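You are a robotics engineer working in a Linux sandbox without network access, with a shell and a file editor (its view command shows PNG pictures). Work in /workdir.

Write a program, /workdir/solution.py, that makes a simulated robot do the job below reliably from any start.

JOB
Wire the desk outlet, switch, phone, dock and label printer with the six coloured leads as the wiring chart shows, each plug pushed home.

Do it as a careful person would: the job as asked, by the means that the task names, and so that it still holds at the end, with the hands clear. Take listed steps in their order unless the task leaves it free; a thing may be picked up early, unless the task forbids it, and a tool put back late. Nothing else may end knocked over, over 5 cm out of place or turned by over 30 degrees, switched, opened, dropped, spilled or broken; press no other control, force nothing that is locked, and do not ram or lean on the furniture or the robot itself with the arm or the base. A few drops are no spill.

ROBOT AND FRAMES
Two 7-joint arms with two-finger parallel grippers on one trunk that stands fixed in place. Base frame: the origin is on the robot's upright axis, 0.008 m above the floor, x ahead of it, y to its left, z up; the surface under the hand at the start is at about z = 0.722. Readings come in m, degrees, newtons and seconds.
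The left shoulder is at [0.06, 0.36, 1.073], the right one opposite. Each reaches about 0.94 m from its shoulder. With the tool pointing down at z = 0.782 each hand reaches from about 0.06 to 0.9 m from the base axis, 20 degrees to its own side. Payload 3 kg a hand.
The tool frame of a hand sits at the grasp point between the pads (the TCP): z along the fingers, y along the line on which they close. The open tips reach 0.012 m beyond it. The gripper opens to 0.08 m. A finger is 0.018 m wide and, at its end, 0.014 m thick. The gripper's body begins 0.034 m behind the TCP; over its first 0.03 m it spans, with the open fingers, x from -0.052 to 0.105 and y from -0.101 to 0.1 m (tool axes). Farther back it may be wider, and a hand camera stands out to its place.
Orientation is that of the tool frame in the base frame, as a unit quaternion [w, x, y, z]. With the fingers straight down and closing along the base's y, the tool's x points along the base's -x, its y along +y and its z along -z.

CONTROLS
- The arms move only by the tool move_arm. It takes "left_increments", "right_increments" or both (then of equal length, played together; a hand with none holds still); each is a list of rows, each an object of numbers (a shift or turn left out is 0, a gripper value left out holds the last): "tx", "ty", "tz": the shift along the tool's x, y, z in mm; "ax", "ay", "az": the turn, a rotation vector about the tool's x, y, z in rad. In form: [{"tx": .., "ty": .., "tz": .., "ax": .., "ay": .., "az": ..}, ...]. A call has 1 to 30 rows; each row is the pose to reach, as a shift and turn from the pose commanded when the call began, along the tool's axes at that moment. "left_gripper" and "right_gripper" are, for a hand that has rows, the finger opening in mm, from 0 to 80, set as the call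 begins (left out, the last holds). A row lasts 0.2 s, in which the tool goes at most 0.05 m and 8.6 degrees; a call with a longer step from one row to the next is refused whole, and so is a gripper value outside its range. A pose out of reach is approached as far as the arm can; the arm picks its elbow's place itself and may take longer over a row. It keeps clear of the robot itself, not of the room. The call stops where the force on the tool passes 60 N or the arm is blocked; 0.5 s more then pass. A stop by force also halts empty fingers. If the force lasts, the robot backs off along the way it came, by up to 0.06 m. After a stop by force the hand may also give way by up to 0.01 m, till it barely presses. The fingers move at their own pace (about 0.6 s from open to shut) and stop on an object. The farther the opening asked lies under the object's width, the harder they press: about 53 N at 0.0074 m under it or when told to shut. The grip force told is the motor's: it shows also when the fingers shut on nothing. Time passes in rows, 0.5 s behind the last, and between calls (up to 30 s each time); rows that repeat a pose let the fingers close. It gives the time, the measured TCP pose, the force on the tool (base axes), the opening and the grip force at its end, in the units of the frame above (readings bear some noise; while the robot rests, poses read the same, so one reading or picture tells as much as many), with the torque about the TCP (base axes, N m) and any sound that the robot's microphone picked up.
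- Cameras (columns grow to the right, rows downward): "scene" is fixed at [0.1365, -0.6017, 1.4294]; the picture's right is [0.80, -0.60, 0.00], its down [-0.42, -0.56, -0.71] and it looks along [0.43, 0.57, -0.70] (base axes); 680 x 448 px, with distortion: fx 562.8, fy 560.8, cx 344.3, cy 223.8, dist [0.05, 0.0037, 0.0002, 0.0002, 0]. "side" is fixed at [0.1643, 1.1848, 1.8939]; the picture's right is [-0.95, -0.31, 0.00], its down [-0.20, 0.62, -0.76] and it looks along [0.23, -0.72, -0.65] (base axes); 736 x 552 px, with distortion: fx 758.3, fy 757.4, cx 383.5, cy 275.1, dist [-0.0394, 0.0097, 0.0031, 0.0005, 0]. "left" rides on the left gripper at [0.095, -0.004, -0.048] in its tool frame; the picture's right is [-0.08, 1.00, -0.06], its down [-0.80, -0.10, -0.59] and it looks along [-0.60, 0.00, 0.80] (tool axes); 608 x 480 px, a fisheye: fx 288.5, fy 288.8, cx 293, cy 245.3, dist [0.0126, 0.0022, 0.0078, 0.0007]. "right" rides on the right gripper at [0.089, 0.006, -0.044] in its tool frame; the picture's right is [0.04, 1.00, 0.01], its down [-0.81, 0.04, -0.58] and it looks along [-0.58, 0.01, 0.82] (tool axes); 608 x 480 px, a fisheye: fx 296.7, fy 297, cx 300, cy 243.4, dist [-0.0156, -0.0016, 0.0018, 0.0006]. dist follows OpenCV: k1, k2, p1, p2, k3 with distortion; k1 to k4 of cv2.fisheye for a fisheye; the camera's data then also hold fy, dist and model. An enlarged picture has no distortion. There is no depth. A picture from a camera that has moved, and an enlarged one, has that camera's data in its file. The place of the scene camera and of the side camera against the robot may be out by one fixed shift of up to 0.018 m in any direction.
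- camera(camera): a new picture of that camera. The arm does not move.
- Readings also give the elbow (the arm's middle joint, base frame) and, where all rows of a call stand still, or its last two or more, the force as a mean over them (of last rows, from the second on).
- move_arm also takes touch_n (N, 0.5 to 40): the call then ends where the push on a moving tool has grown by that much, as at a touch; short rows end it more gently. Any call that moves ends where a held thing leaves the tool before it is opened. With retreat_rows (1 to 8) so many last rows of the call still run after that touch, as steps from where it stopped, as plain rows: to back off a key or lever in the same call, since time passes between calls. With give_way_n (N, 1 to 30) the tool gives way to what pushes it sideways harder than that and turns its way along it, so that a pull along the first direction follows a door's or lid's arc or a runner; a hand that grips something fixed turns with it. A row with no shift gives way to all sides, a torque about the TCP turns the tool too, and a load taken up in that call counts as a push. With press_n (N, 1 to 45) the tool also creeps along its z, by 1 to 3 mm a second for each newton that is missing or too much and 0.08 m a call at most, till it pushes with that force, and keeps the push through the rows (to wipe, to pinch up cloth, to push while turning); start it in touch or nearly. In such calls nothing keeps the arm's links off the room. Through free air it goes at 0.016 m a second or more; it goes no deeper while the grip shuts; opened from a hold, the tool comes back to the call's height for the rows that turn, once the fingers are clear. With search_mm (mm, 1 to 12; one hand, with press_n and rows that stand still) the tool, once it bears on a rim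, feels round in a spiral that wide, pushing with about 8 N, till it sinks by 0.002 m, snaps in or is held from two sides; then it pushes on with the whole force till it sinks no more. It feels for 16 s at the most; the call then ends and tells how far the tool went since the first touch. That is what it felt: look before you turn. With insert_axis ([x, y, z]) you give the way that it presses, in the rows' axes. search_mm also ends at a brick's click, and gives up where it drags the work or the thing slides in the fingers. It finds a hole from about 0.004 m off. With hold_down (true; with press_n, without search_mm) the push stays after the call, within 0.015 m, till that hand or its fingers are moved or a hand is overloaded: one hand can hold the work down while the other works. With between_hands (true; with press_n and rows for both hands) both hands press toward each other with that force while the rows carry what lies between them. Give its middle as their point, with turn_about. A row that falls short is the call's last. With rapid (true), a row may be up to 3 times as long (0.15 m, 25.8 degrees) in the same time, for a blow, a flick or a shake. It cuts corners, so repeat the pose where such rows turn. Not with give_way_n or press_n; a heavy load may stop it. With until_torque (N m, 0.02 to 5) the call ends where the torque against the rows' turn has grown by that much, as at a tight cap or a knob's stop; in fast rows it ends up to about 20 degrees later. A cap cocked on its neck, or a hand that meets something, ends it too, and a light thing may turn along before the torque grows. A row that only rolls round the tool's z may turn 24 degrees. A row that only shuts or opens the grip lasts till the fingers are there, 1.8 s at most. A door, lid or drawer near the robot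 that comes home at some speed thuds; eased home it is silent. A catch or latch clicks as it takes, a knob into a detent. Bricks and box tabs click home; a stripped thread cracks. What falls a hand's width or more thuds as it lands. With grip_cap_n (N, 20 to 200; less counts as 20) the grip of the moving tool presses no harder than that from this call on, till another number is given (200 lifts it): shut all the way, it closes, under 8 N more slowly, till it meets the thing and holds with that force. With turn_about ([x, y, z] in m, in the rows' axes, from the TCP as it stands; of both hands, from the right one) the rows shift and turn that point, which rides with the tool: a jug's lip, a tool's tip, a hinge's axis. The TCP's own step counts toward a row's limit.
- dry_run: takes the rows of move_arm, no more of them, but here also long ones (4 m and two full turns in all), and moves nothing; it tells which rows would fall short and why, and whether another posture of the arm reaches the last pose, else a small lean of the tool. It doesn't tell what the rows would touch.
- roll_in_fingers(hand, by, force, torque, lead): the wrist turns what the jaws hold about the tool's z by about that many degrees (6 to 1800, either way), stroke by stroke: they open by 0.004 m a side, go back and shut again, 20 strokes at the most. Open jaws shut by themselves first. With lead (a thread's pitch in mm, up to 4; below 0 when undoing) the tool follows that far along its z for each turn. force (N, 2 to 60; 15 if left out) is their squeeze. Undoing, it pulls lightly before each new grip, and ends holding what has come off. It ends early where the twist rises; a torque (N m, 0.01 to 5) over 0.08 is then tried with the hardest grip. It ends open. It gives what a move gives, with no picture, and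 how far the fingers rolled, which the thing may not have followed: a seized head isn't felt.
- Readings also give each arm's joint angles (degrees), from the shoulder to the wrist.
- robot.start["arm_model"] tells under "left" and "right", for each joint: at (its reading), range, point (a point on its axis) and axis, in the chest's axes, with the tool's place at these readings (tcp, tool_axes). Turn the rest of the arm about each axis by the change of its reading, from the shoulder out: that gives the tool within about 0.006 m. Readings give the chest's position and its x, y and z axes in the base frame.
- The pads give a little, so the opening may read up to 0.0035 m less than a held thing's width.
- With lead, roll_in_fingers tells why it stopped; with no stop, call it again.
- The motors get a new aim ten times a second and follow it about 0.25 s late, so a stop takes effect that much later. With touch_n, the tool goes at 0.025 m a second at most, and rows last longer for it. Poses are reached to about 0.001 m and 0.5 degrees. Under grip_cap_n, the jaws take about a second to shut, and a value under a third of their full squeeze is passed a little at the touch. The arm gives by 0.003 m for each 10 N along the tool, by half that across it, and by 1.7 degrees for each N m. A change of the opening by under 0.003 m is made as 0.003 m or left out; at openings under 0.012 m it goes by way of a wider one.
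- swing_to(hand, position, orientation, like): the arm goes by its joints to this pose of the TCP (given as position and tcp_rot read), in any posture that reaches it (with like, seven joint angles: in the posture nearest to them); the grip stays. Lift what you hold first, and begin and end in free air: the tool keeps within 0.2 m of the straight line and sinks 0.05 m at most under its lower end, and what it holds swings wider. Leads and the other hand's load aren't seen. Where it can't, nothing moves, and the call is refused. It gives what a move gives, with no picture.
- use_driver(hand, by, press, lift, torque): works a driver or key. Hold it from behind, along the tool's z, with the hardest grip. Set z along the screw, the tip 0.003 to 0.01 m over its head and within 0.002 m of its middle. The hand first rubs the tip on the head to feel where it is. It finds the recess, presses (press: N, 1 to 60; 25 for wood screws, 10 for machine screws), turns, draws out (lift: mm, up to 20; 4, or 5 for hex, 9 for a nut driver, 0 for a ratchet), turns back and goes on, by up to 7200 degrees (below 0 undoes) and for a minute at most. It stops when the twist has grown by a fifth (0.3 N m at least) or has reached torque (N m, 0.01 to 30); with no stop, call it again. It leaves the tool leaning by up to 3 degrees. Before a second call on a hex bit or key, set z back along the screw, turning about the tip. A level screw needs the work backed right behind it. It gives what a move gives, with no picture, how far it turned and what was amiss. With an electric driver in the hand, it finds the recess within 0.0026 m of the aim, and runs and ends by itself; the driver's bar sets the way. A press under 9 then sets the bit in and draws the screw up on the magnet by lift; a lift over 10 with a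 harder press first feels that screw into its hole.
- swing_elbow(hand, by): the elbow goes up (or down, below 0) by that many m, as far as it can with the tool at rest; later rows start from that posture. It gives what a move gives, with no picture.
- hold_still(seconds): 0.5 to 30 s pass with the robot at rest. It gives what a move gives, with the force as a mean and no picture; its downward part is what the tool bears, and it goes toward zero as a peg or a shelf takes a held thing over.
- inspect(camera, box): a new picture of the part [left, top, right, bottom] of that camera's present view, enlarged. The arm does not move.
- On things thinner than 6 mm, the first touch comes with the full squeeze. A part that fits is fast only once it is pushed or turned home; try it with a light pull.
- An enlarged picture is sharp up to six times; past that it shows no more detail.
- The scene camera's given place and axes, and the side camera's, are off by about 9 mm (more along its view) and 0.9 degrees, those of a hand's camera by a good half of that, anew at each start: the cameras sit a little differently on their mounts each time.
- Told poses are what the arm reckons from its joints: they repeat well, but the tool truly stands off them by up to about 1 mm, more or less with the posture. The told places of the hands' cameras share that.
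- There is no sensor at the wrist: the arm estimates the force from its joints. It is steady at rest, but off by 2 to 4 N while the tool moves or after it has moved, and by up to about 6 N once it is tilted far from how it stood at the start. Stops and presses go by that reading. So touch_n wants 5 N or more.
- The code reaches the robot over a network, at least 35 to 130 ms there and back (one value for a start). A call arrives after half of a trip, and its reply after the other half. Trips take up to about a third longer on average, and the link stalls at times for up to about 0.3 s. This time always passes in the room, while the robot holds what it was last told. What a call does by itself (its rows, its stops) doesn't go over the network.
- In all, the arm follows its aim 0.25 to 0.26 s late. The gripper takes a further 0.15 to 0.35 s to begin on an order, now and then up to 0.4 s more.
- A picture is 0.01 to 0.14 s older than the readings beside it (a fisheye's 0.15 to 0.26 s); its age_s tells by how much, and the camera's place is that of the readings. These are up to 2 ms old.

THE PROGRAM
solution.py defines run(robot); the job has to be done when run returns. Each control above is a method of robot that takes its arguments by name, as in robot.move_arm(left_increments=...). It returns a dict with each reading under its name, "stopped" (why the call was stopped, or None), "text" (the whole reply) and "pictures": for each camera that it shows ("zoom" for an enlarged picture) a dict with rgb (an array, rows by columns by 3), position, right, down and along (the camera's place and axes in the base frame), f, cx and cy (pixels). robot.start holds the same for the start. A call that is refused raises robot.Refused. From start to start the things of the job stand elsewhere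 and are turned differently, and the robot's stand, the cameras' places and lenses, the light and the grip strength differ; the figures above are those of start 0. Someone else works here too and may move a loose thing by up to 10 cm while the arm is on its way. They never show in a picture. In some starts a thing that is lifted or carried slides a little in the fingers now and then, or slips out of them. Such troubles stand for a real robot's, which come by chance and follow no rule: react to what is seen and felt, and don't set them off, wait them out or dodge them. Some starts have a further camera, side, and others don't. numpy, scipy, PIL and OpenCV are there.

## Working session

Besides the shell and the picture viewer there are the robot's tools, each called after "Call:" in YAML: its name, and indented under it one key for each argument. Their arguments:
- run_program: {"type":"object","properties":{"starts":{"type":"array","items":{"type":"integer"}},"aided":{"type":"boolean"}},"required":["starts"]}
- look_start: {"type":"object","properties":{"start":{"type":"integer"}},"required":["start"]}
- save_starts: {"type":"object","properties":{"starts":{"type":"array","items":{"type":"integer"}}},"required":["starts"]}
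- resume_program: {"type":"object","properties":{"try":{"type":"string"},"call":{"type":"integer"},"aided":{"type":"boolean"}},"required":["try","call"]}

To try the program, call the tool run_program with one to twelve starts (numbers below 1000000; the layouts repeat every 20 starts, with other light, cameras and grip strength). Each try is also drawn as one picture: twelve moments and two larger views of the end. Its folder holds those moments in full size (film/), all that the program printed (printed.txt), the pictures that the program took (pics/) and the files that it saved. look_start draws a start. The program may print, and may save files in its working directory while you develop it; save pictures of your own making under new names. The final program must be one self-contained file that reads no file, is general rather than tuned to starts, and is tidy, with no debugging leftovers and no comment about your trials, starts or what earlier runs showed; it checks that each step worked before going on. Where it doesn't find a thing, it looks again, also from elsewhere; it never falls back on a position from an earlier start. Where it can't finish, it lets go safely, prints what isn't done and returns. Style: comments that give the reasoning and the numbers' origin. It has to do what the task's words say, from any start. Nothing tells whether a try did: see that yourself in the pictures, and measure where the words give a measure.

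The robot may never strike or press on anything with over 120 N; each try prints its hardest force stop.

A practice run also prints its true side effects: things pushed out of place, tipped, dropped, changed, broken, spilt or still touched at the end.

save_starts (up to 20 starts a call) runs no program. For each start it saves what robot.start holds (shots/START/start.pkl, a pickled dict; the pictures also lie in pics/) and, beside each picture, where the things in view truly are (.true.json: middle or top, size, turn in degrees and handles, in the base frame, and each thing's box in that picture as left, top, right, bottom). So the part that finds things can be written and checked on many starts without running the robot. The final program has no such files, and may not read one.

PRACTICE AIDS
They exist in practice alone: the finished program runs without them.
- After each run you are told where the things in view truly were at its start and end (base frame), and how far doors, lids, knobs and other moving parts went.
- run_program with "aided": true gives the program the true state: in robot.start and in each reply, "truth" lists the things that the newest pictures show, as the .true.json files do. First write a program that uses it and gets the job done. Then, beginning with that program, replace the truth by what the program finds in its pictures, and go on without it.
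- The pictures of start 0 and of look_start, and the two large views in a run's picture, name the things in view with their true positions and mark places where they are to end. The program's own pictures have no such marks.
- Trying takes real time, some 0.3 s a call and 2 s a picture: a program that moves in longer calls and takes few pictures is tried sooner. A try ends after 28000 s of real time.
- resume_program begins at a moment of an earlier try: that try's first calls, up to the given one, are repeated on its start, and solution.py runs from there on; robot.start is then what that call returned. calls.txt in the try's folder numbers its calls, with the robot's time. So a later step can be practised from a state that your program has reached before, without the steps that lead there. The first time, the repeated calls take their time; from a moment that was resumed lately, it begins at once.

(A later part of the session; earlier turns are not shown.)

```bash
cd /workdir && cat src/n_wiring.py
```

```text
# ------------------------------------------------------------------ watching the work

class Watcher(Desk):
    """Keeps track of the devices, of what is in their sockets and of the loose plugs.

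    An `end` is a lead's socket, as (device name, port index)."""

    def __init__(self, robot):
        super().__init__(robot)
        # For each end that has its plug in it, how far that stands out.
        self.gaps = {}
        # By colour, points of the cords as last seen from above.
        self.threads = {}

    @property
    def colours(self):
        return {end: colour for colour, ends in self.wiring.items() for end in ends}

    def is_home(self, end):
        """A plug that hasn't passed its detent stands out by 2.5 mm and more."""
        return self.gaps.get(end, np.inf) < 1.2 * MM

    def seat(self, end, gap=0.0):
        """The pose of a plug in this socket."""
        return self.devices[end[0]].socket(end[1]) @ Pose([-BODY / 2 * self.scale * MM - gap, 0, 0])

    def seated(self, but=None):
        return [Plug(self.colours[end], 1.0, self.seat(end, gap)) for end, gap in self.gaps.items() if end != but]

    def solids(self, but=None):
        """What the hand must not meet: desk, devices, what stands on them or holds them, seated plugs."""
        boxes = [(self.row, (-600, 400, -1000, 700, -50, 0))]
        for device in self.devices.values():
            width, depth, height = np.array(device.model[:3]) * self.scale
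            boxes.append((device.pose, (0, depth, -width / 2, width / 2, 0, height)))
            boxes.append((device.pose, np.array(EXTRAS.get(device.name, SCREW_TAB)) * self.scale))
        return Boxes(boxes + [(plug.pose, (-18, 13, -8, 8, -7, 7)) for plug in self.seated(but)])

    def nearer_hand(self, *points):
        axes = tool_axes(self.row.yaw, 8)
        return min(self.hands, key=lambda hand: max(hand.stretch(Pose(point, axes)) for point in points))

    def view_from(self, hand, point, radius, distance, yaw, elevation):
        """A picture of a ball round the point; yaw counts from the row's direction."""
        # With the fingers straight down the camera looks 54 degrees down; a lean keeps steep views in its picture.
        lean = min(72 - elevation, 5)
        self.travel(hand, hand.viewpoint(point, distance, self.row.yaw + yaw, elevation, lean), grip=0.08)
        return hand.look(point, radius)

    def measure(self, hand, device):
        """A device's pose as this hand sees it from close by, and what is in its sockets."""
        for _ in range(3):
            front = device.at(0, 0, 42)
            views = [self.view_from(hand, front, 0.088, 0.19, wrap(device.pose.yaw - self.row.yaw) + yaw, 50)
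                     for yaw in (-25, 25)]
            if device.search(views[0], 0.02, 9):
                sightings = [device.sight(view, face) for view in views for face in (device.top, device.front)]
                if all(marks for _, _, marks in sightings[::2]) and device.fit(sightings) < 0.6 * MM:
                    break
            device.pose = Pose([*device.pose.p[:2], self.level], device.pose.R)
            self.locate(hand, device)
        else:
            raise Stuck(f"the {device.name.lower()} could not be measured")
        device.seen_by = hand
        for end in [end for end in self.colours if end[0] == device.name]:
            fits = [fit_plug(views, self.colours[end], self.scale, self.seat(end, gap * MM), (2.5, 0.5, 0.8, 3, 3, 2),
                             bands=(1.5, 1.0, 0.6), nose=False) for gap in (0, 4, 8)]
            score, pose = max(fits, key=lambda fit: fit[0])
            off = self.seat(end).local(pose.p)
            self.gaps.pop(end, None)
            if score > GOOD_FIT and norm(off[1:]) < 4 * MM:
                self.gaps[end] = -off[0]
            trace("gap", end[1], score, off / MM)
        trace("measure", device.name, hand.name, self.row.local(device.pose.p) / MM, wrap(device.pose.yaw - self.row.yaw), views=views, desk=self, name=device.name)

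    def overview(self, yaw, elevation):
        """By colour, what look like loose plugs from above, the likeliest first."""
        # The leads lie within 0.45 m to either side of the row's middle.
        stations = sorted((0.14, -0.14, -0.42), reverse=self.active is self.left)
        middles = [self.row([-0.14, y, 7 * MM]) for y in stations]
        views = [self.view_from(self.nearer_hand(middle), middle, 0.19, 0.33, yaw, elevation) for middle in middles]
        sheets = [Sheet.level(middle, self.row.yaw, 0.36, 0.32, 1.25 * MM) for middle in middles]
        self.threads = {colour: np.concatenate([cord_points(view, sheet, colour) for view, sheet in zip(views, sheets)])
                        for colour in LEADS}
        found = {colour: self.loose_plugs(colour, views, sheets) for colour, ends in self.wiring.items()
                 if not all(end in self.gaps for end in ends)}
        trace("scan", views=views, middles=middles, plugs=[plug for plugs in found.values() for plug in plugs[:3]], desk=self)
        return found

    def loose_plugs(self, colour, views, sheets):
        seated, solids, plugs = self.seated(), self.solids(), []
        guesses = [plug for view, sheet in zip(views, sheets) for plug in guess_plugs(view, sheet, colour, self.scale)
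                   if all(norm(np.cross(other.pose.p - view.pose.p, unit(plug.pose.p - view.pose.p))) > 9 * MM
                          for other in seated if other.colour == colour or colour not in HUES)]
        for plug in sorted(guesses, key=lambda plug: -plug.score):
            apart = all(norm(plug.pose.p - other.pose.p) > 11 * MM for other in plugs)
            if apart and solids.depth_of(plug.pose.p[None]) < 0:
                plugs.append(plug)
        known = [plug for plug in seated + plugs if plug.colour == colour and plug.score > SURE_GUESS]
        if len(known) == 1:
            # A plug that other cords lie across, or that hangs off the desk, is found by way of its own cord.
            cord = self.cord_of(known[0])
            if len(cord) > (20 if self.to_edge(cord[-1].p) < 0.06 else 40):
                plugs.append(Plug(colour, SURE_GUESS, cord[-3]))
        return sorted(plugs, key=lambda plug: -plug.score)

    def cord_of(self, plug):
        return follow_cord(self.threads[plug.colour], cord_start(plug, self.scale, self.level + 7 * MM))

    def left_first(self, one, other):
        """A lead's plugs in the order in which its loop, traced half way from each, runs anticlockwise."""
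        way = (one.pose, *self.cord_of(one)[:40], *self.cord_of(other)[39::-1], other.pose)
        loop = np.array([spot.p for spot in way])
        return (one, other) if np.cross(loop, np.roll(loop, -1, 0))[:, 2].sum() > 0 else (other, one)

    def study(self, hand, point):
        """The loose plugs and all cords round a point, from three close views."""
        one_side, above, other_side = (self.view_from(hand, point, 0.08, 0.23, yaw, elevation)
                                       for yaw, elevation in ((-50, 54), (0, 84), (50, 54)))
        views = [above, one_side, other_side]
        middle, seated, solids = np.r_[point[:2], self.level + 7 * MM], self.seated(), self.solids()
        sheet = Sheet.level(middle, self.row.yaw, 0.19, 0.19, 1.25 * MM)
        plugs = [plug for plug in find_plugs(views, sheet, LEADS, self.scale, self.level)
                 if solids.depth_of(plug.pose.p[None]) < -2 * MM]
        sheet = Sheet.level(middle, self.row.yaw, 0.14, 0.14, MM)
        cords = {colour: points[solids.depth_of(points + 2 * MM * UP) < -3 * MM]
                 for colour, points in carve_cords(views, sheet, plugs + seated, self.scale, self.level).items()}
        trace("study", views=views, plugs=plugs, cords=cords, point=point, desk=self)
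        return plugs, cords

    def clutter(self, plugs, cords):
        return np.concatenate([*cords.values(), *(part for plug in plugs for part in plug_points(plug, self.scale))])

    def best_pinch(self, hand, colour, cord, stretch, plugs, cords):
        """The best grasp on a stretch of a cord; any other cord that runs beside it is in the way."""
        clutter = self.clutter(plugs, {**cords, colour: off_cord(cords[colour], cord)})
        return plan_pinch(hand, cord[stretch], self.level, self.solids(), clutter)

    def to_edge(self, point):
        """How far inside the desk's edges a point lies; they run 0.255 m left of the switch and 0.297 m before it."""
        x, y, _ = self.row.local(point)
        return min(x + 0.297, 0.255 - y)

    def free_place(self, end):
        """The place for a plug on the emptiest patch of desk before a socket."""
        across = self.row.local(self.seat(end).p)[1]
        places = box_points([-0.19, max(across - 0.1, -0.5), 7 * MM], [-0.09, min(across + 0.1, 0.2), 7 * MM], 0.01)
        room = cKDTree(np.concatenate(list(self.threads.values()))).query(self.row(places), 6)[0][:, -1]
        return self.row(places[np.argmax(np.minimum(room, 0.035) - 0.1 * abs(places[:, 1] - across))])


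# ------------------------------------------------------------------ the wiring

def times_among(plugs, plug):
    return sum(other.colour == plug.colour and norm((other.pose.p - plug.pose.p)[:2]) < 0.015 for other in plugs)


class Wirer(Watcher):
    """Takes the plugs to their sockets, one after the other."""

    def __init__(self, robot):
        super().__init__(robot)
        # The plugs, as they lay, with which something has gone wrong.
        self.setbacks = []
        # Supposed plugs that a closer look didn't find.
        self.phantoms = []
        # By end, whether the last grasp planned for it came in sideways.
        self.sidled = {}
        # Twelve plugs, with nearly six attempts to spare for each.
        self.attempts = iter(range(80))
        # Cords are drawn straight to the left and to the right by turns.
        self.sides = itertools.cycle((1, -1))

    def back_up(self, device):
        """The phone and the printer slide more easily than a plug goes in, so the rail behind them
        has to hold them: two fingers ease them square against it. True if that had to be done."""
        if not device.model.loose or device.backed_at and np.all(
                abs(device.backed_at.twist_to(device.pose)[[0, 5]]) < [3 * MM, np.radians(2)]):
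            return False
        hand = self.nearer_hand(device.pose.p)
        # The phone belongs between switch and dock, the printer beyond the dock.
        beside = (("DOCK", 1), ("SWITCH", -1)) if device.name == "PHONE" else (("DOCK", -1.5), ("DOCK", -1))
        slot = [self.row.local(self.devices[name].at(0, side * (MODELS[name].width + device.model.width + 8) / 2, 0))[1]
                for name, side in beside]
        self.measure(hand, device)
        # Their feet mostly hold them with under 15 N, but can with over 30 N.
        for newtons in (15, 21, 28, 36, 40, 40):
            before = device.pose
            across = np.clip(self.row.local(device.at(device.model.depth / 2, 0, 0))[1], *slot)
            square = self.row @ Pose([(RAIL - device.model.depth) * self.scale * MM, across, before.p[2] - self.level])
            start, opening = before @ Pose([-8 * MM, 0, 0]), device.model.width * 0.55 * MM
            # A low push doesn't tip the device; at 38 mm the hand still clears plugs that lie on the desk.
            for height in range(38, 70, 5):
                fingers = Pose([-13 * MM, 0, height * MM], tool_axes(0, 24))
                if hand_boxes(start @ fingers, opening).gap_to(self.solids()) > 3 * MM:
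                    break
            if self.travel(hand, start @ fingers, grip=opening):
                # A stop takes effect 0.25 s late, so the firmer the push, the slower it goes.
                hand.move(square @ fingers, square @ Pose([6 * MM, 0, 0]) @ fingers,
                          step=24 / newtons * MM, touch_n=newtons, loaded=True)
                trace("pushed", device.name, hand.force)
                front = (hand.pose @ fingers.inverse()).p
                device.pose = Pose([*front[:2], before.p[2]], turn("z", heading(-hand.pose.ahead)))
                hand.move(hand.aim.shifted(-0.01 * device.pose.ahead), step=0.01)
            self.measure(hand, device)
            left_over = device.pose.twist_to(square)
            if abs(left_over[0]) < 4 * MM and abs(left_over[5]) < np.radians(1.5):
                break
        device.backed_at = device.pose
        return True

    # -------------------------------------------------------------- handling

    def sidle(self, hand, grasp):
        """Get to just over a grasp by way of its entry; False if the fingers met something firm."""
        over = Pose([*grasp.pose.p[:2], grasp.entry.p[2]], grasp.pose.R)
        return (hand.move(grasp.entry @ Pose([0, 0, -0.03]), step=0.01, rest=4, grip=NEARLY_SHUT)
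                and hand.move(grasp.entry, over, step=4 * MM, touch_n=9)
                and hand.move(rest=4, grip=grasp.opening))

    def take(self, hand, grasp):
        """Go down from over a grasp and shut; False, with the hand back up, if something was in the way."""
        if grasp.entry and not self.sidle(hand, grasp):
            self.let_go(hand, hand.opening)
            return False
        if not hand.move(grasp.pose, step=4 * MM, rest=2, touch_n=9):
            trace("touched", hand.pose.local(grasp.pose.p) / MM, hand.force)
            if norm(hand.pose.p - grasp.pose.p) > 4 * MM:
                self.let_go(hand, grasp.opening)
                return False
            hand.move(hand.aim @ Pose([0, 0, -MM]))
        hand.move(rest=3, grip=0.0, loaded=True)
        trace("gripped", hand.opening / MM, grasp.width / MM, hand.force)
        return True

    def let_go(self, hand, opening):
        hand.move(rest=3, grip=opening, loaded=True)
        hand.move(hand.aim @ Pose([0, 0, -0.045]), step=0.01, touch_n=10)

    def pick(self, hand, plug, grasp):
        """Shut the fingers on a plug; gives its pose in the tool's frame, or None if they didn't get to it."""
        if not self.travel(hand, grasp.pose @ Pose([0, 0, -0.04]), grip=grasp.opening):
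            return None
        pose = upright(plug, self.scale)[0]
        view = hand.look(pose.p, 0.04)
        score, now = fit_plug([view], plug.colour, self.scale, plug.pose, (2, 2, 0.3, 2, 1, 4))
        moved = pose.local(now.p)
        trace("hover", score, moved / MM, views=[view], plugs=[plug._replace(pose=now, score=score)], desk=self)
        if score < 0.4 or abs(moved[0]) > 4 * MM or abs(moved[1]) > 3 * MM:
            return None
        if not self.take(hand, grasp._replace(pose=grasp.pose.shifted(pose.R[:, 1] * moved[1]))):
            return None
        return as_gripped(hand.pose, pose)

    def carry(self, hand, goal, *first, via=()):
        """Take what is held through the `first` poses, then over the other plugs and clear of the devices to a pose."""
        solids, start = self.solids(), (hand.aim, *first)[-1]
        if start.p[2] < self.level + 0.05:
< truncated lines 261-339 >
...sign(-0.15 - self.row.local(spot.p)[1]))[:, 0]
            trace("haul", length / MM)
            self.put_down(hand, pinch.pose.inverse() @ spot, way[0] + 0.9 * length * inward)

    def straighten(self, hand, held, end):
        """A kinked or twisted cord keeps its plug on edge, and the desk keeps the hand from rolling so far.
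        Drawn taut along the row, nose first, the cord loses its set, and the plug comes to lie anew."""
        side, across = next(self.sides), self.row.local(hand.aim.p)[1]
        # Along this stretch before the row there is desk, with only leads on it.
        way = [self.row @ Pose([-0.18, y, 0.05], turn("z", 70 * side)) @ held.inverse()
               for y in np.clip(across + side * np.arange(0.05, 0.42, 0.04), -0.48, 0.22)]
        way = [pose for pose in way if hand.reaches(pose)]
        if way and self.carry(hand, way[0]):
            hand.move(way[-1], step=5 * MM, touch_n=7)
            trace("taut", side, self.row.local(hand.pose.p) / MM, hand.force, hand.opening / MM)
            hand.move(way[0], step=5 * MM, touch_n=12)
        self.put_down(hand, held, self.free_place(end))

    # -------------------------------------------------------------- plugging in

    def present(self, hand, colour, held, end, *first):
        """Bring the held plug's nose before its socket; gives its pose in the hand and its seat as seen there."""
        device, seat = self.devices[end[0]], self.seat(end)
        nose = SHAPES[LEADS[colour]].nose * self.scale * MM
        # Low enough for the camera to look over the plug at the whole mouth.
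        eye, gap = held.local(hand.mount.p), nose + 22 * MM
        drop = min((eye[2] - 7 * MM) / (BODY / 2 * MM - eye[0]) * gap - 15 * MM, 0)
        goal = seat @ Pose([-gap, 0, drop]) @ held.inverse()
        if not (self.carry(hand, goal, *first) or hand.opening > MM and self.carry_nose_first(hand, goal)):
            return None
        view = hand.look(hand.pose(held([0.01, 0, 0.004])), 0.028)
        score, held = fit_held(view, hand.pose, colour, self.scale, held)
        trace("held", score, views=[view], plugs=[Plug(colour, score, hand.pose @ held)], desk=self, tool=hand.pose, held=held)
        mouth = device.sight(view, device.front)[2].get(len(device.across) + end[1])
        if mouth is not None:
            socket = device.socket(end[1])
            eye, ray = socket.local(view.pose.p), view.rays(mouth) @ socket.R
            seat = seat @ Pose((eye - ray * eye[0] / ray[0]) * [0, 1, 1])
            trace("mouth", (eye - ray * eye[0] / ray[0]) / MM)
        if score < 0.3 or hand_boxes(seat @ held.inverse(), hand.opening).gap_to(self.solids(end)) < -MM:
            return None
        # A push tips the hand and lowers the nose, so that one that starts low jams and one that starts high slips in.
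        high, trim = seat @ Pose([0, 0, 0.6 * MM]), np.zeros(3)
        for gap in nose + np.array([9, 5, 2]) * MM:
            if not hand.move(high @ Pose(trim - [gap, 0, 0]) @ held.inverse(), step=2.5 * MM, rest=3, touch_n=10):
                break
            # The joints' friction leaves the hand half a millimetre off its aim, which is trimmed on the way.
            trim -= 0.8 * high.local((hand.pose @ held)([BODY / 2 * MM + nose, 0, 0])) * [0, 1, 1]
        return (held, seat) if seat.local((hand.pose @ held).p)[0] > -nose - 6 * MM else None

    def push_home(self, hand, end, held, seat):
        """Push the plug in; True if it is far enough in to be let go."""
        nose, snaps = SHAPES[LEADS[self.colours[end]]].nose * self.scale * MM, hand.snaps
        mouth = seat @ Pose([BODY / 2 * self.scale * MM, 0, 0])

        def gap():
            return -seat.local((hand.pose @ held).p)[0]

        def push(newtons):
            way = gap() + 2 * newtons * GIVE + 5 * MM
            hand.move(hand.aim.shifted(way * seat.ahead), step=MM, touch_n=newtons, loaded=True)
            trace("push", newtons, seat.local((hand.pose @ held).p) / MM, hand.force @ seat.R, hand.snaps - snaps)
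            hand.relax()

        def rock(newtons, degrees=6):
            # A nose that has wedged askew slides on when the plug is rocked about the mouth.
            tilts = degrees * np.array([[0, 0], [1, 0], [-1, 0], [0, 0.5], [0, -0.5], [0, 0]])
            hinged = mouth.inverse() @ hand.aim
            hand.press(newtons, seat.ahead,
                       *(mouth @ Pose(R=turn("y", pitch) @ turn("z", yaw)) @ hinged for pitch, yaw in tilts))
            trace("rock", newtons, seat.local((hand.pose @ held).p) / MM, hand.force @ seat.R, hand.snaps - snaps)

        # A nose that meets the mouth within its taper slides half way in under 18 N; the detent takes up to 42 N.
        push(18)
        if gap() > 0.72 * nose:
            rock(18)
        if gap() > 0.72 * nose:
            hand.press(20, seat.ahead, search_mm=4)
            trace("search", 20, seat.local((hand.pose @ held).p) / MM, hand.force @ seat.R, hand.snaps - snaps)
            if gap() > nose - 2 * MM:
                return False
        for shove, newtons in ((push, 28), (rock, 30), (push, 40), (rock, 44)):
            # A plug that was in its socket already may not snap again, but its gap is known well.
            if hand.snaps > snaps or end in self.gaps and gap() < 0.6 * MM:
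                break
            shove(newtons)
        # The snap comes up to 1.6 mm before the end.
        rock(25, degrees=3)
        return hand.snaps > snaps or gap() < nose / 2

    def plug_in(self, hand, plug, end, grasp, covered):
        """Take a plug to its socket and push it home, or else lay it down again."""
        held = self.pick(hand, plug, grasp)
        if not held:
            return
        if not holds(hand, grasp):
            on_edge = hand.opening < grasp.width or abs(upright(plug, self.scale)[0].R[2, 1]) > 0.3
            if on_edge and hand.opening > 2 * CORD * MM and end not in self.gaps:
                self.straighten(hand, held, end)
            else:
                self.let_go(hand, grasp.opening)
            return
        # A cord that lies over the nose would be carried along, so the plug first backs out from under it.
        first = [hand.aim.shifted(-0.025 * (hand.aim @ held).ahead * [1, 1, 0] + 3 * MM * UP)] if covered else []
        ready = (held, self.seat(end)) if end in self.gaps else self.present(hand, plug.colour, held, end, *first)
        if ready and self.push_home(hand, end, *ready):
            self.let_go(hand, hand.opening + 9 * MM)
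        else:
            self.put_down(hand, held, self.free_place(end))
        self.measure(hand, self.devices[end[0]])

    # -------------------------------------------------------------- the order of work

    def hand_for(self, plug, end):
        """The nearer hand that reaches both a plug and its socket; the other gets a turn after setbacks."""
        poses = [Pose(pose.p, tool_axes(pose.yaw, 15)) for pose in (plug.pose, self.seat(end))]
        able = sorted((hand for hand in self.hands if all(map(hand.reaches, poses))),
                      key=lambda hand: max(map(hand.stretch, poses)))
        return able[times_among(self.setbacks, plug) // 3 % len(able)] if able else self.nearer_hand(plug.pose.p)

    def choices(self, found):
        """(cost, plug, end) for what could be done next."""
        for end in self.gaps:
            if not self.is_home(end):
                plug = Plug(self.colours[end], 1.0, self.seat(end, self.gaps[end]))
                yield 4 * times_among(self.setbacks, plug) - 5, plug, end
        jobs = []
        for colour, plugs in found.items():
            ends = [end for end in self.wiring[colour] if end not in self.gaps]
            plugs = [plug for plug in plugs if times_among(self.phantoms, plug) < (1 if plug.score < SURE_GUESS else 3)]
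            if len(plugs) >= len(ends) == 2:
                # The lead's left plug goes to its left socket, or the cord would be twisted.
                plugs = self.left_first(*plugs[:2])
            jobs += zip(plugs, ends)
        for plug, end in jobs:
            yield self.reluctance(plug, end, [job for job in jobs if job[1] != end]), plug, end

    def reluctance(self, plug, end, other_jobs):
        """How much speaks against taking this plug next; one setback with it counts 4."""
        seat, ends = self.seat(end), self.wiring[plug.colour]
        last = any(other in self.gaps for other in ends)
        # Plugs that gave trouble or show poorly wait, as do new leads and those whose other plug is hidden.
        cost = 4 * times_among(self.setbacks, plug) + 40 * max(0.62 - plug.score, 0) + 3 * norm(plug.pose.p - seat.p)
        if not last:
            cost += 1 + 4 * all(other.colour != plug.colour for other, _ in other_jobs)
            # A lead that is begun at the outlet may swing its other plug off the desk's end.
            cost += 2 * ramp(self.row.local(seat.p)[1], 0.1, 0.18)
        loop = Pose(np.mean([self.seat(other).p for other in ends], 0), self.row.R)
        for other, its_end in other_jobs:
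            x, y, _ = seat.local(other.pose.p)
            # A plug that lies before the socket would end under this one or its cord.
            cost += 4 * ramp(x, -0.16, -0.06) * ramp(abs(y), 0.05, 0.025)
            if other.colour == plug.colour:
                # Of a lead's two plugs that one goes first which needn't pass the other.
                cost += 5 * ramp(y if end == ends[0] else -y, -0.03, 0.01)
            elif last:
                # A lead's loop is some 0.15 m long. Once closed, it hems in a plug under it,
                # and tethers one that has farther than that to go.
                x, y, _ = loop.local(other.pose.p)
                under = ramp(x, -0.22, -0.18) * ramp(abs(y) - norm(seat.p - loop.p), 0.03, 0.01)
                cost += under * (5 if norm(self.seat(its_end).p - loop.p) > 0.15 else 3.5)
        return cost

    def attempt(self, rough, end):
        """Deal with one plug; False if nothing was touched, so that the overview still holds."""
        device, hand, troubles = self.devices[end[0]], self.hand_for(rough, end), times_among(self.setbacks, rough)
        if device.seen_by is not hand or device.model.loose or end in self.gaps:
            self.measure(hand, device)
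        if self.back_up(device) or self.is_home(end):
            return True
        self.setbacks.append(rough)
        plugs, cords = self.study(hand, rough.pose.p)
        mate = next((plug for plug in self.seated() if plug.colour == rough.colour), None)
        mine = [plug for plug in plugs if plug.colour == rough.colour
                and norm((plug.pose.p - rough.pose.p)[:2]) < (0.045 if mate else 0.02)]
        if end in self.gaps:
            mine = [rough._replace(pose=self.seat(end, self.gaps[end]))]
        if not mine:
            self.phantoms.append(rough)
            if rough.score < SURE_GUESS:
                return False
            if mate and self.to_edge(rough.pose.p) < 0.06:
                self.haul_in(hand, mate, plugs, cords)
            elif troubles:
                self.draw_out(hand, rough, end, plugs, cords, troubles)
            return True
        plug = min(mine, key=lambda plug: norm(plug.pose.p - rough.pose.p))
        clutter = self.clutter([other for other in plugs if other is not plug], cords)
        pose = upright(plug, self.scale)[0]
        x, y, z = pose.local(clutter).T
        covered = np.sum((x > 0) & (x < 0.028) & (abs(y) < 0.01) & (z > 5 * MM)) > 20
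        clutter = clutter[(np.hypot(y, z) > 6 * MM) & (np.hypot(x, y) < 0.05)]
        # A cord that is brushed aside may take the plug along, so that isn't tried twice running.
        grasp = plan_grasp(hand, plug, self.scale, self.seat(end), self.solids(end), clutter,
                           by_boot=end in self.gaps and troubles % 2 == 1, sideways=not self.sidled.get(end))
        trace("plan", plug.colour, end, hand.name, self.row.local(plug.pose.p) / MM, covered, plug=plug, grasp=grasp, clutter=clutter, desk=self)
        # Fingers nudge aside what is up to 2 mm in their way. A worse place may clear as other leads go;
        # if it doesn't, ever bolder grasps take turns with drawing the plug out by its cord.
        if grasp and (end in self.gaps or grasp.crowding < (2, 3.5, 1, 5.5, -1)[troubles % 5]):
            self.plug_in(hand, plug, end, grasp, covered)
        elif troubles and end not in self.gaps:
            self.draw_out(hand, plug, end, plugs, cords, troubles)
        else:
            return False
        self.sidled[end] = bool(grasp and grasp.entry)
        return True

    def wire(self):
        """Go on till a last look at all devices finds every plug home, or the attempts are used up."""
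        for device in self.devices.values():
            self.back_up(device)
        found = None
        for _ in self.attempts:
            if all(map(self.is_home, self.colours)):
                for device in self.devices.values():
                    self.measure(self.nearer_hand(device.pose.p), device)
                if all(map(self.is_home, self.colours)):
                    return
            for yaw, elevation in ((0, 84), (0, 84), (40, 66), (-40, 66), (0, 55)):
                found = found or self.overview(yaw, elevation)
                choices = list(self.choices(found))
                if choices:
                    break
                found = None
            else:
                raise Stuck("a plug was not found")
            _, plug, end = min(choices, key=lambda choice: choice[0])
            trace("CHOSE", plug.colour, end)
            if self.attempt(plug, end):
                found = None
            trace("RESULT", plug.colour, end, self.is_home(end))

    def stand_clear(self):
        """Set down whatever is still held, and take both hands away from the work."""
        hand = self.active
        if hand.reading[hand.name + "_grip_force"] > 10 and hand.opening > MM:
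            hand.move(Pose([*hand.aim.p[:2], self.level + 0.02], hand.aim.R), step=4 * MM, touch_n=8)
            self.let_go(hand, hand.opening + 10 * MM)
        self.park(hand)

    def persist(self, stage):
        """A stage that breaks off, say on a picture from a place that the arm didn't reach, is begun afresh."""
        for _ in range(3):
            try:
                stage()
                return True
            except (Stuck, self.robot.Refused, ValueError, QhullError, cv2.error) as trouble:
                print(f"Broke off: {trouble}.")
                self.stand_clear()
        return False


def run(robot):
    wirer = Wirer(robot)
    if wirer.persist(wirer.survey) and wirer.persist(wirer.wire):
        wirer.stand_clear()
    missing = [f"{name} {port}" for name, model in MODELS.items() for index, (port, _) in enumerate(model.ports)
               if not wirer.is_home((name, index))]
    print("Not plugged home: " + ", ".join(missing) if missing else "All twelve plugs are home.")
```

```bash
cd /workdir && grep -n "def press" -A22 solution.py | head -50; cat > dev/finals.py <<'E'
import sys,glob,cv2,numpy as np,os
rows=[]
for run in sys.argv[1:]:
    fs=sorted((int(os.path.basename(f).split('_')[0]),f) for f in glob.glob(f'/workdir/runs/{run}/pics/*.png'))[-10:]
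    ims=[]
    for n,f in [fs[i] for i in (0,3,4,7,8)]:
        im=cv2.resize(cv2.imread(f),(256,256),interpolation=cv2.INTER_AREA)[::-1,::-1].copy()
        im=np.clip(im*(210/max(np.percentile(im,98),1)),0,255).astype(np.uint8)
        cv2.putText(im,run[-3:]+':'+str(n),(2,12),0,0.45,(0,255,255),1); ims.append(im)
    rows.append(np.hstack(ims))
cv2.imwrite('/workdir/v/a.png',np.vstack(rows))
E
python3 dev/finals.py 044_start314 044_start318 044_start319 044_start309 2>&1 | tail -3; cp v/a.png v/f1.png; python3 dev/finals.py 044_start312 044_start300 044_start317 043_start311 2>&1 | tail -3; cp v/a.png v/f2.png;  python3 dev/finals.py 043_start301 043_start304 043_start307 2>&1 | tail -3; cp v/a.png v/f3.png; python3 dev/finals.py 043_start308 043_start310 043_start313 2>&1 | tail -3; cp v/a.png v/f4.png
```

```text
297:    def press(self, newtons, direction, *goals, **options):
298-        """Go through the goals while pushing steadily in a direction across the tool, then ease off."""
299-        self.move(*goals, step=MM, rest=3, loaded=True, press_n=newtons,
300-                  insert_axis=list(direction @ self.aim.R), **options)
301-        self.aim, self.aim_samples = Pose(self.pose.p - GIVE * self.force, self.aim.R), 0
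302-        self.relax()
303-
304-    def relax(self):
305-        """Aim at where the tool is, so that it stops pushing."""
306-        self.move(Pose(self.pose.p, self.aim.R), loaded=True)
307-
308-    def glance(self):
309-        return View(self.robot.camera(camera=self.name)["pictures"][self.name], self.fix)
310-
311-    def look(self, point, radius):
312-        """An enlarged picture of a ball round the point."""
313-        self.lens.pose = (self.pose @ self.mount).nudged(self.fix)
314-        size = np.array(self.lens.rgb.shape[1::-1])
315-        half = min(self.lens.focal[0] * np.arctan2(radius, norm(point - self.lens.pose.p)), size.min() / 2)
316-        middle = np.clip(self.lens.project(point), half, size - half)
317-        box = [int(round(edge)) for edge in np.r_[middle - half, middle + half]]
318-        return View(self.robot.inspect(camera=self.name, box=box)["pictures"]["zoom"], self.fix)
319-
```

View /workdir/v/f1.png

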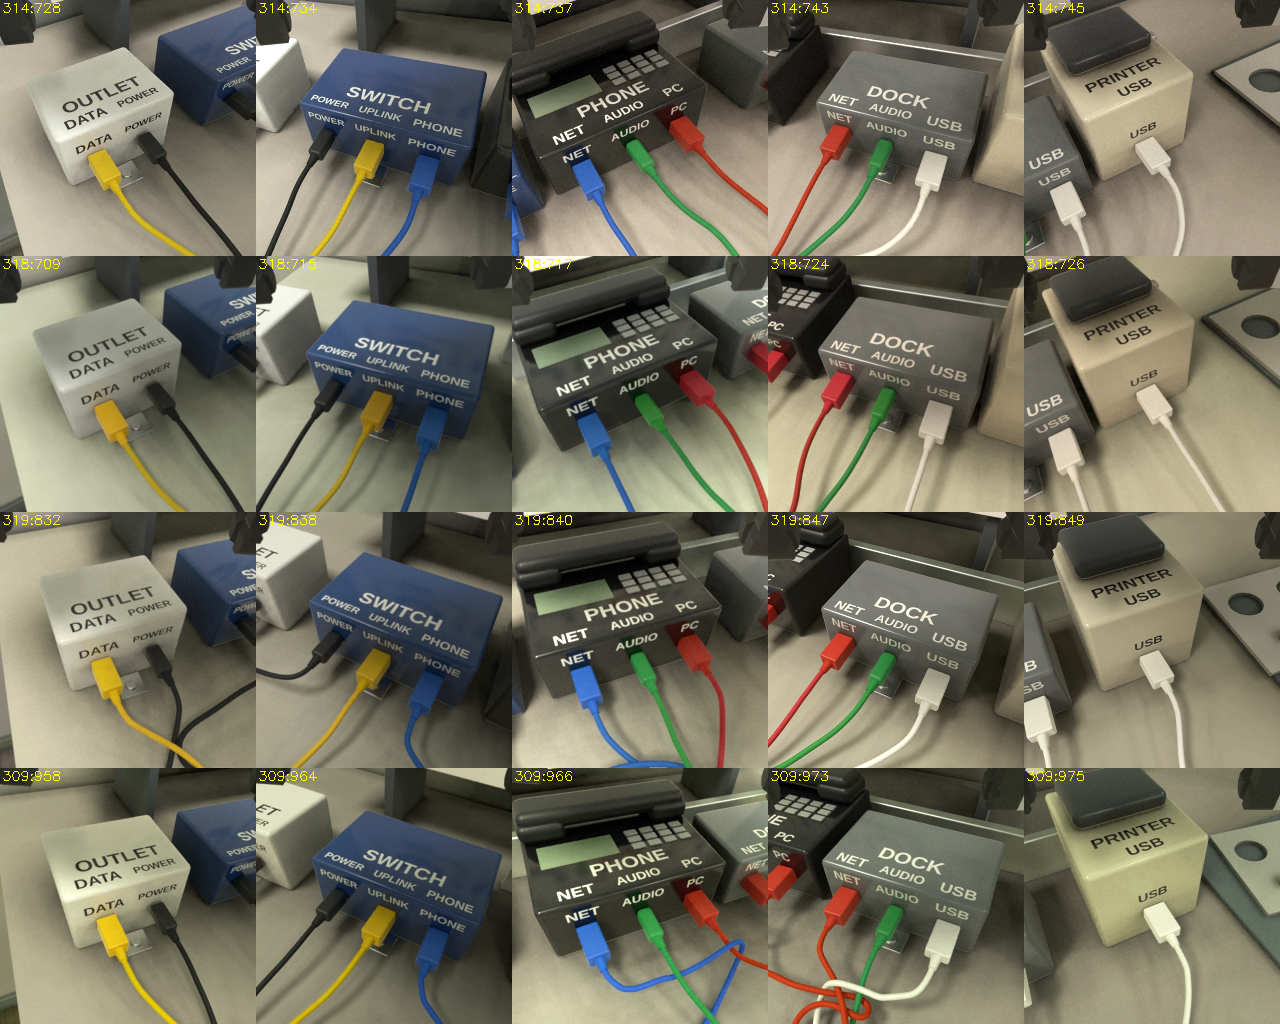

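View /workdir/v/f2.png

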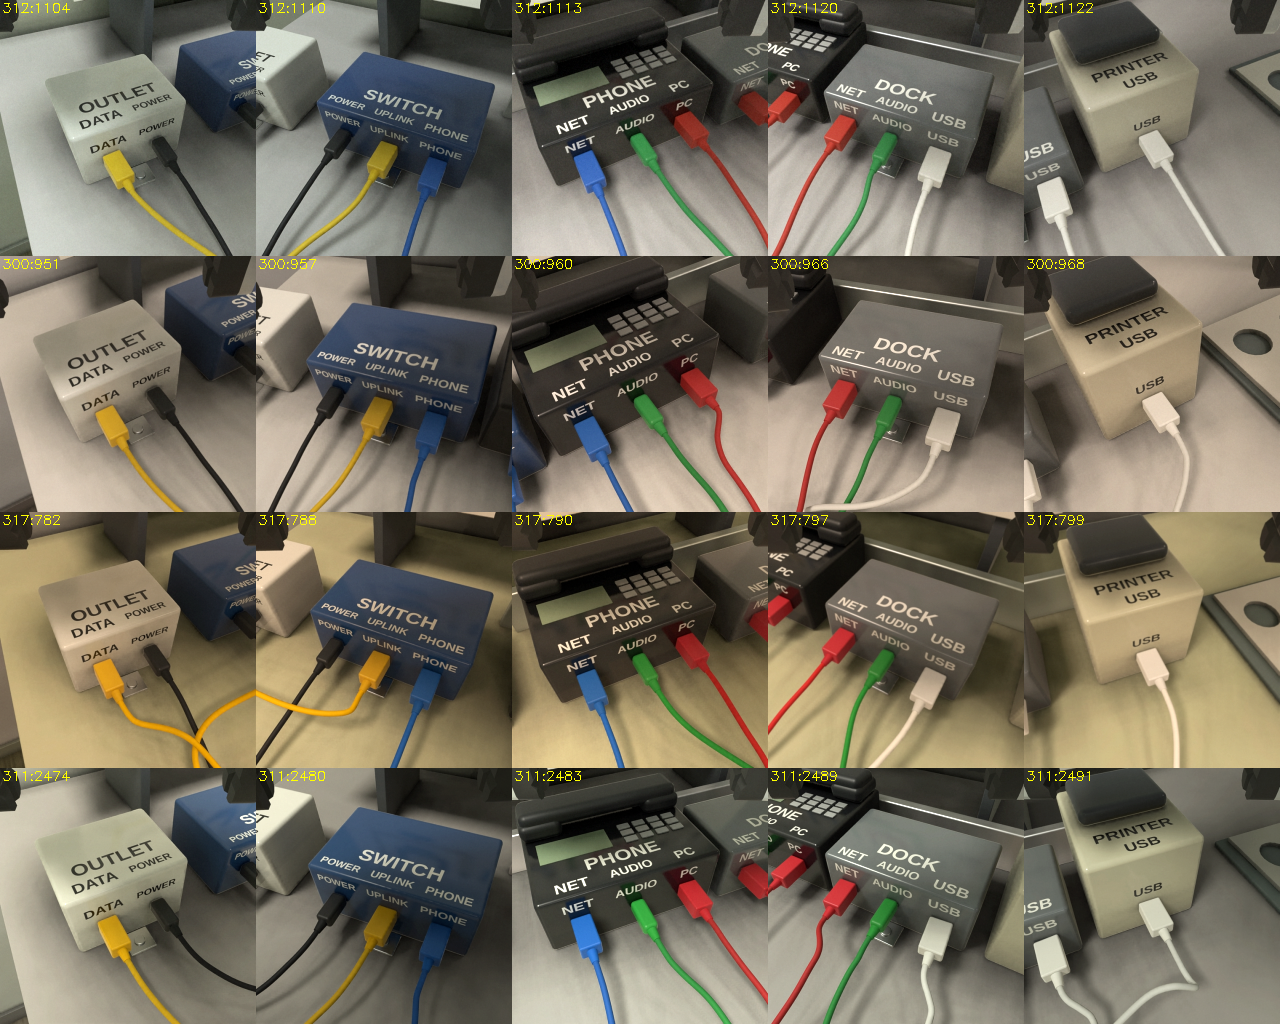

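View /workdir/v/f3.png

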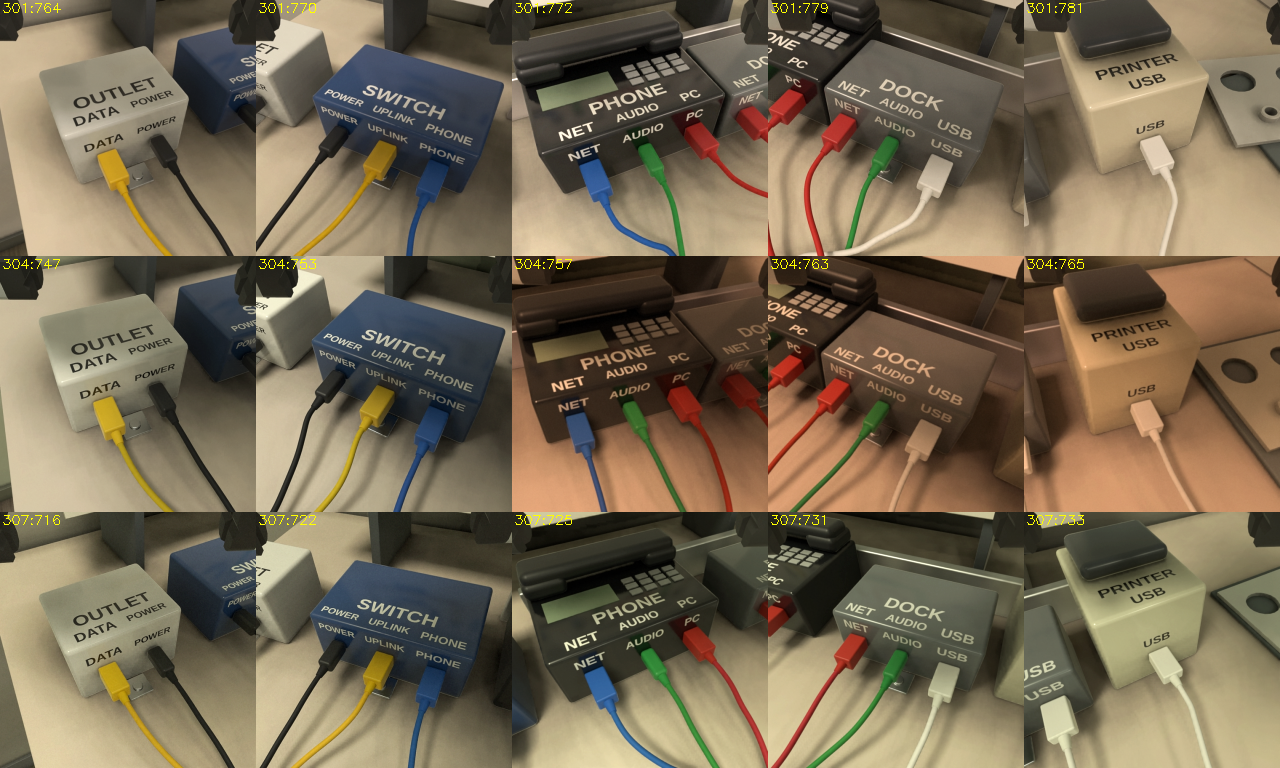

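View /workdir/v/f4.png

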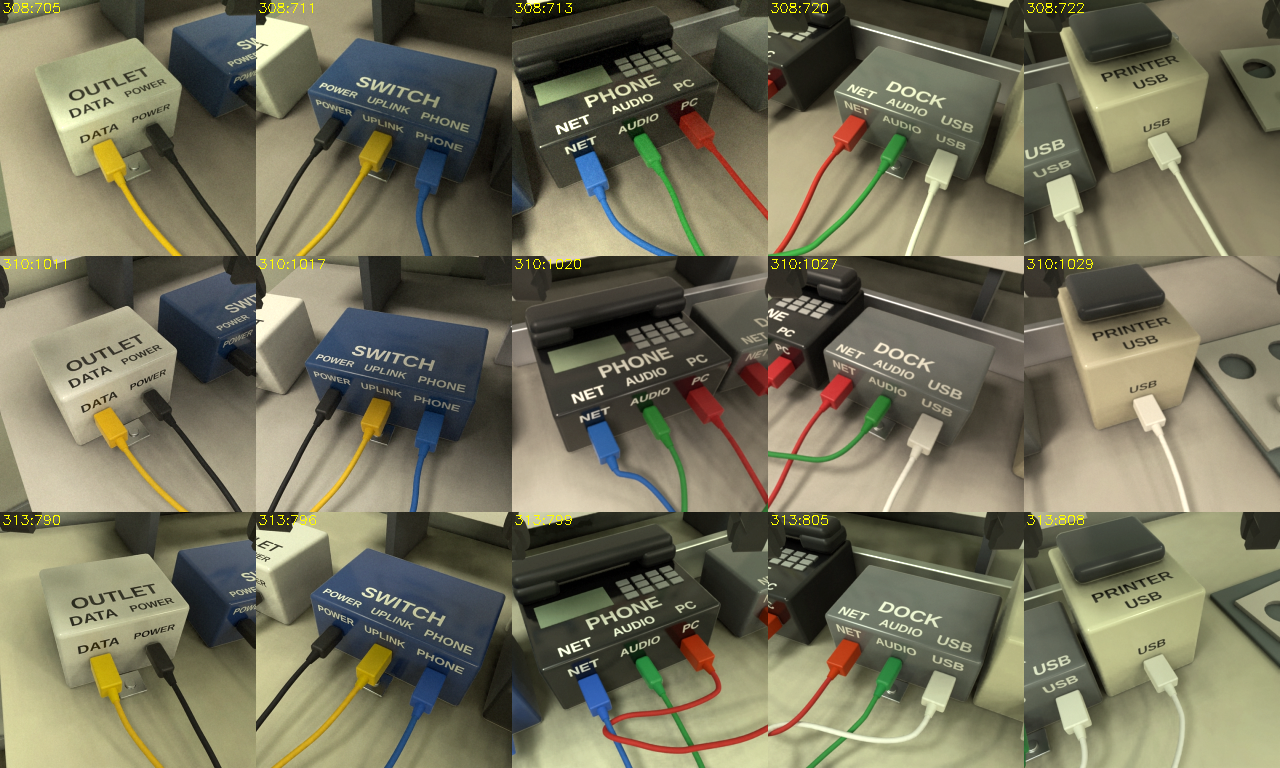

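```bash
cd /workdir && for d in runs/043_* runs/044_*; do cmp -s solution.py $d/solution.py && echo "$d same: $(tr '\n' ' ' < $d/printed.txt) $(tail -1 $d/calls.txt)"; done; python3 -m py_compile solution.py && echo compiles; grep -n "^import\|^from" solution.py; echo "leftovers:"; grep -n "trace(\|open(\|imwrite\|pickle\|truth" solution.py; awk 'length>120' solution.py | wc -l; echo "316, rolled blue plug, from its last look to letting go:"; awk '$1>=759 && $1<=771' runs/044_start316/calls.txt; rm -rf __pycache__
```

```text
runs/043_start301 same: All twelve plugs are home.  721 1586.8 s swing_to
runs/043_start304 same: All twelve plugs are home.  706 1448.3 s move_arm
runs/043_start306 same: All twelve plugs are home.  768 1617.7 s move_arm
runs/043_start307 same: All twelve plugs are home.  675 1389.4 s move_arm
runs/043_start308 same: All twelve plugs are home.  664 1436.7 s move_arm
runs/043_start310 same: All twelve plugs are home.  962 2097.8 s move_arm
runs/043_start311 same: All twelve plugs are home.  2408 5201.5 s move_arm
runs/043_start313 same: All twelve plugs are home.  748 1542.0 s move_arm
runs/044_start300 same: All twelve plugs are home.  904 1924.6 s move_arm
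runs/044_start309 same: All twelve plugs are home.  910 1998.7 s move_arm
runs/044_start312 same: All twelve plugs are home.  1054 2308.7 s move_arm
runs/044_start314 same: All twelve plugs are home.  687 1430.9 s move_arm
runs/044_start316 same: All twelve plugs are home.  797 1769.5 s swing_to
runs/044_start317 same: All twelve plugs are home.  738 1620.7 s move_arm
runs/044_start318 same: All twelve plugs are home.  669 1419.8 s swing_to
runs/044_start319 same: All twelve plugs are home.  786 1715.2 s move_arm
compiles
10:import itertools
11:from collections import namedtuple
12:from contextlib import suppress
13:from functools import lru_cache
15:import cv2
16:import numpy as np
17:from PIL import Image, ImageDraw, ImageFont
18:from scipy import ndimage
19:from scipy.optimize import least_squares
20:from scipy.spatial import ConvexHull, QhullError, cKDTree
21:from scipy.spatial.transform import Rotation
leftovers:
799:    which hides whether a plug lies flat or on its side; single views favour the truth by about 0.1."""
0
316, rolled blue plug, from its last look to letting go:
759 1693.7 s inspect
760 1696.5 s move_arm
761 1698.1 s move_arm
762 1699.7 s move_arm
763 1704.7 s move_arm
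764 1705.5 s move_arm
765 1708.9 s move_arm
766 1709.7 s move_arm
767 1711.7 s move_arm
768 1714.1 s move_arm
769 1716.8 s move_arm
770 1718.8 s move_arm
771 1718.9 s inspect
```

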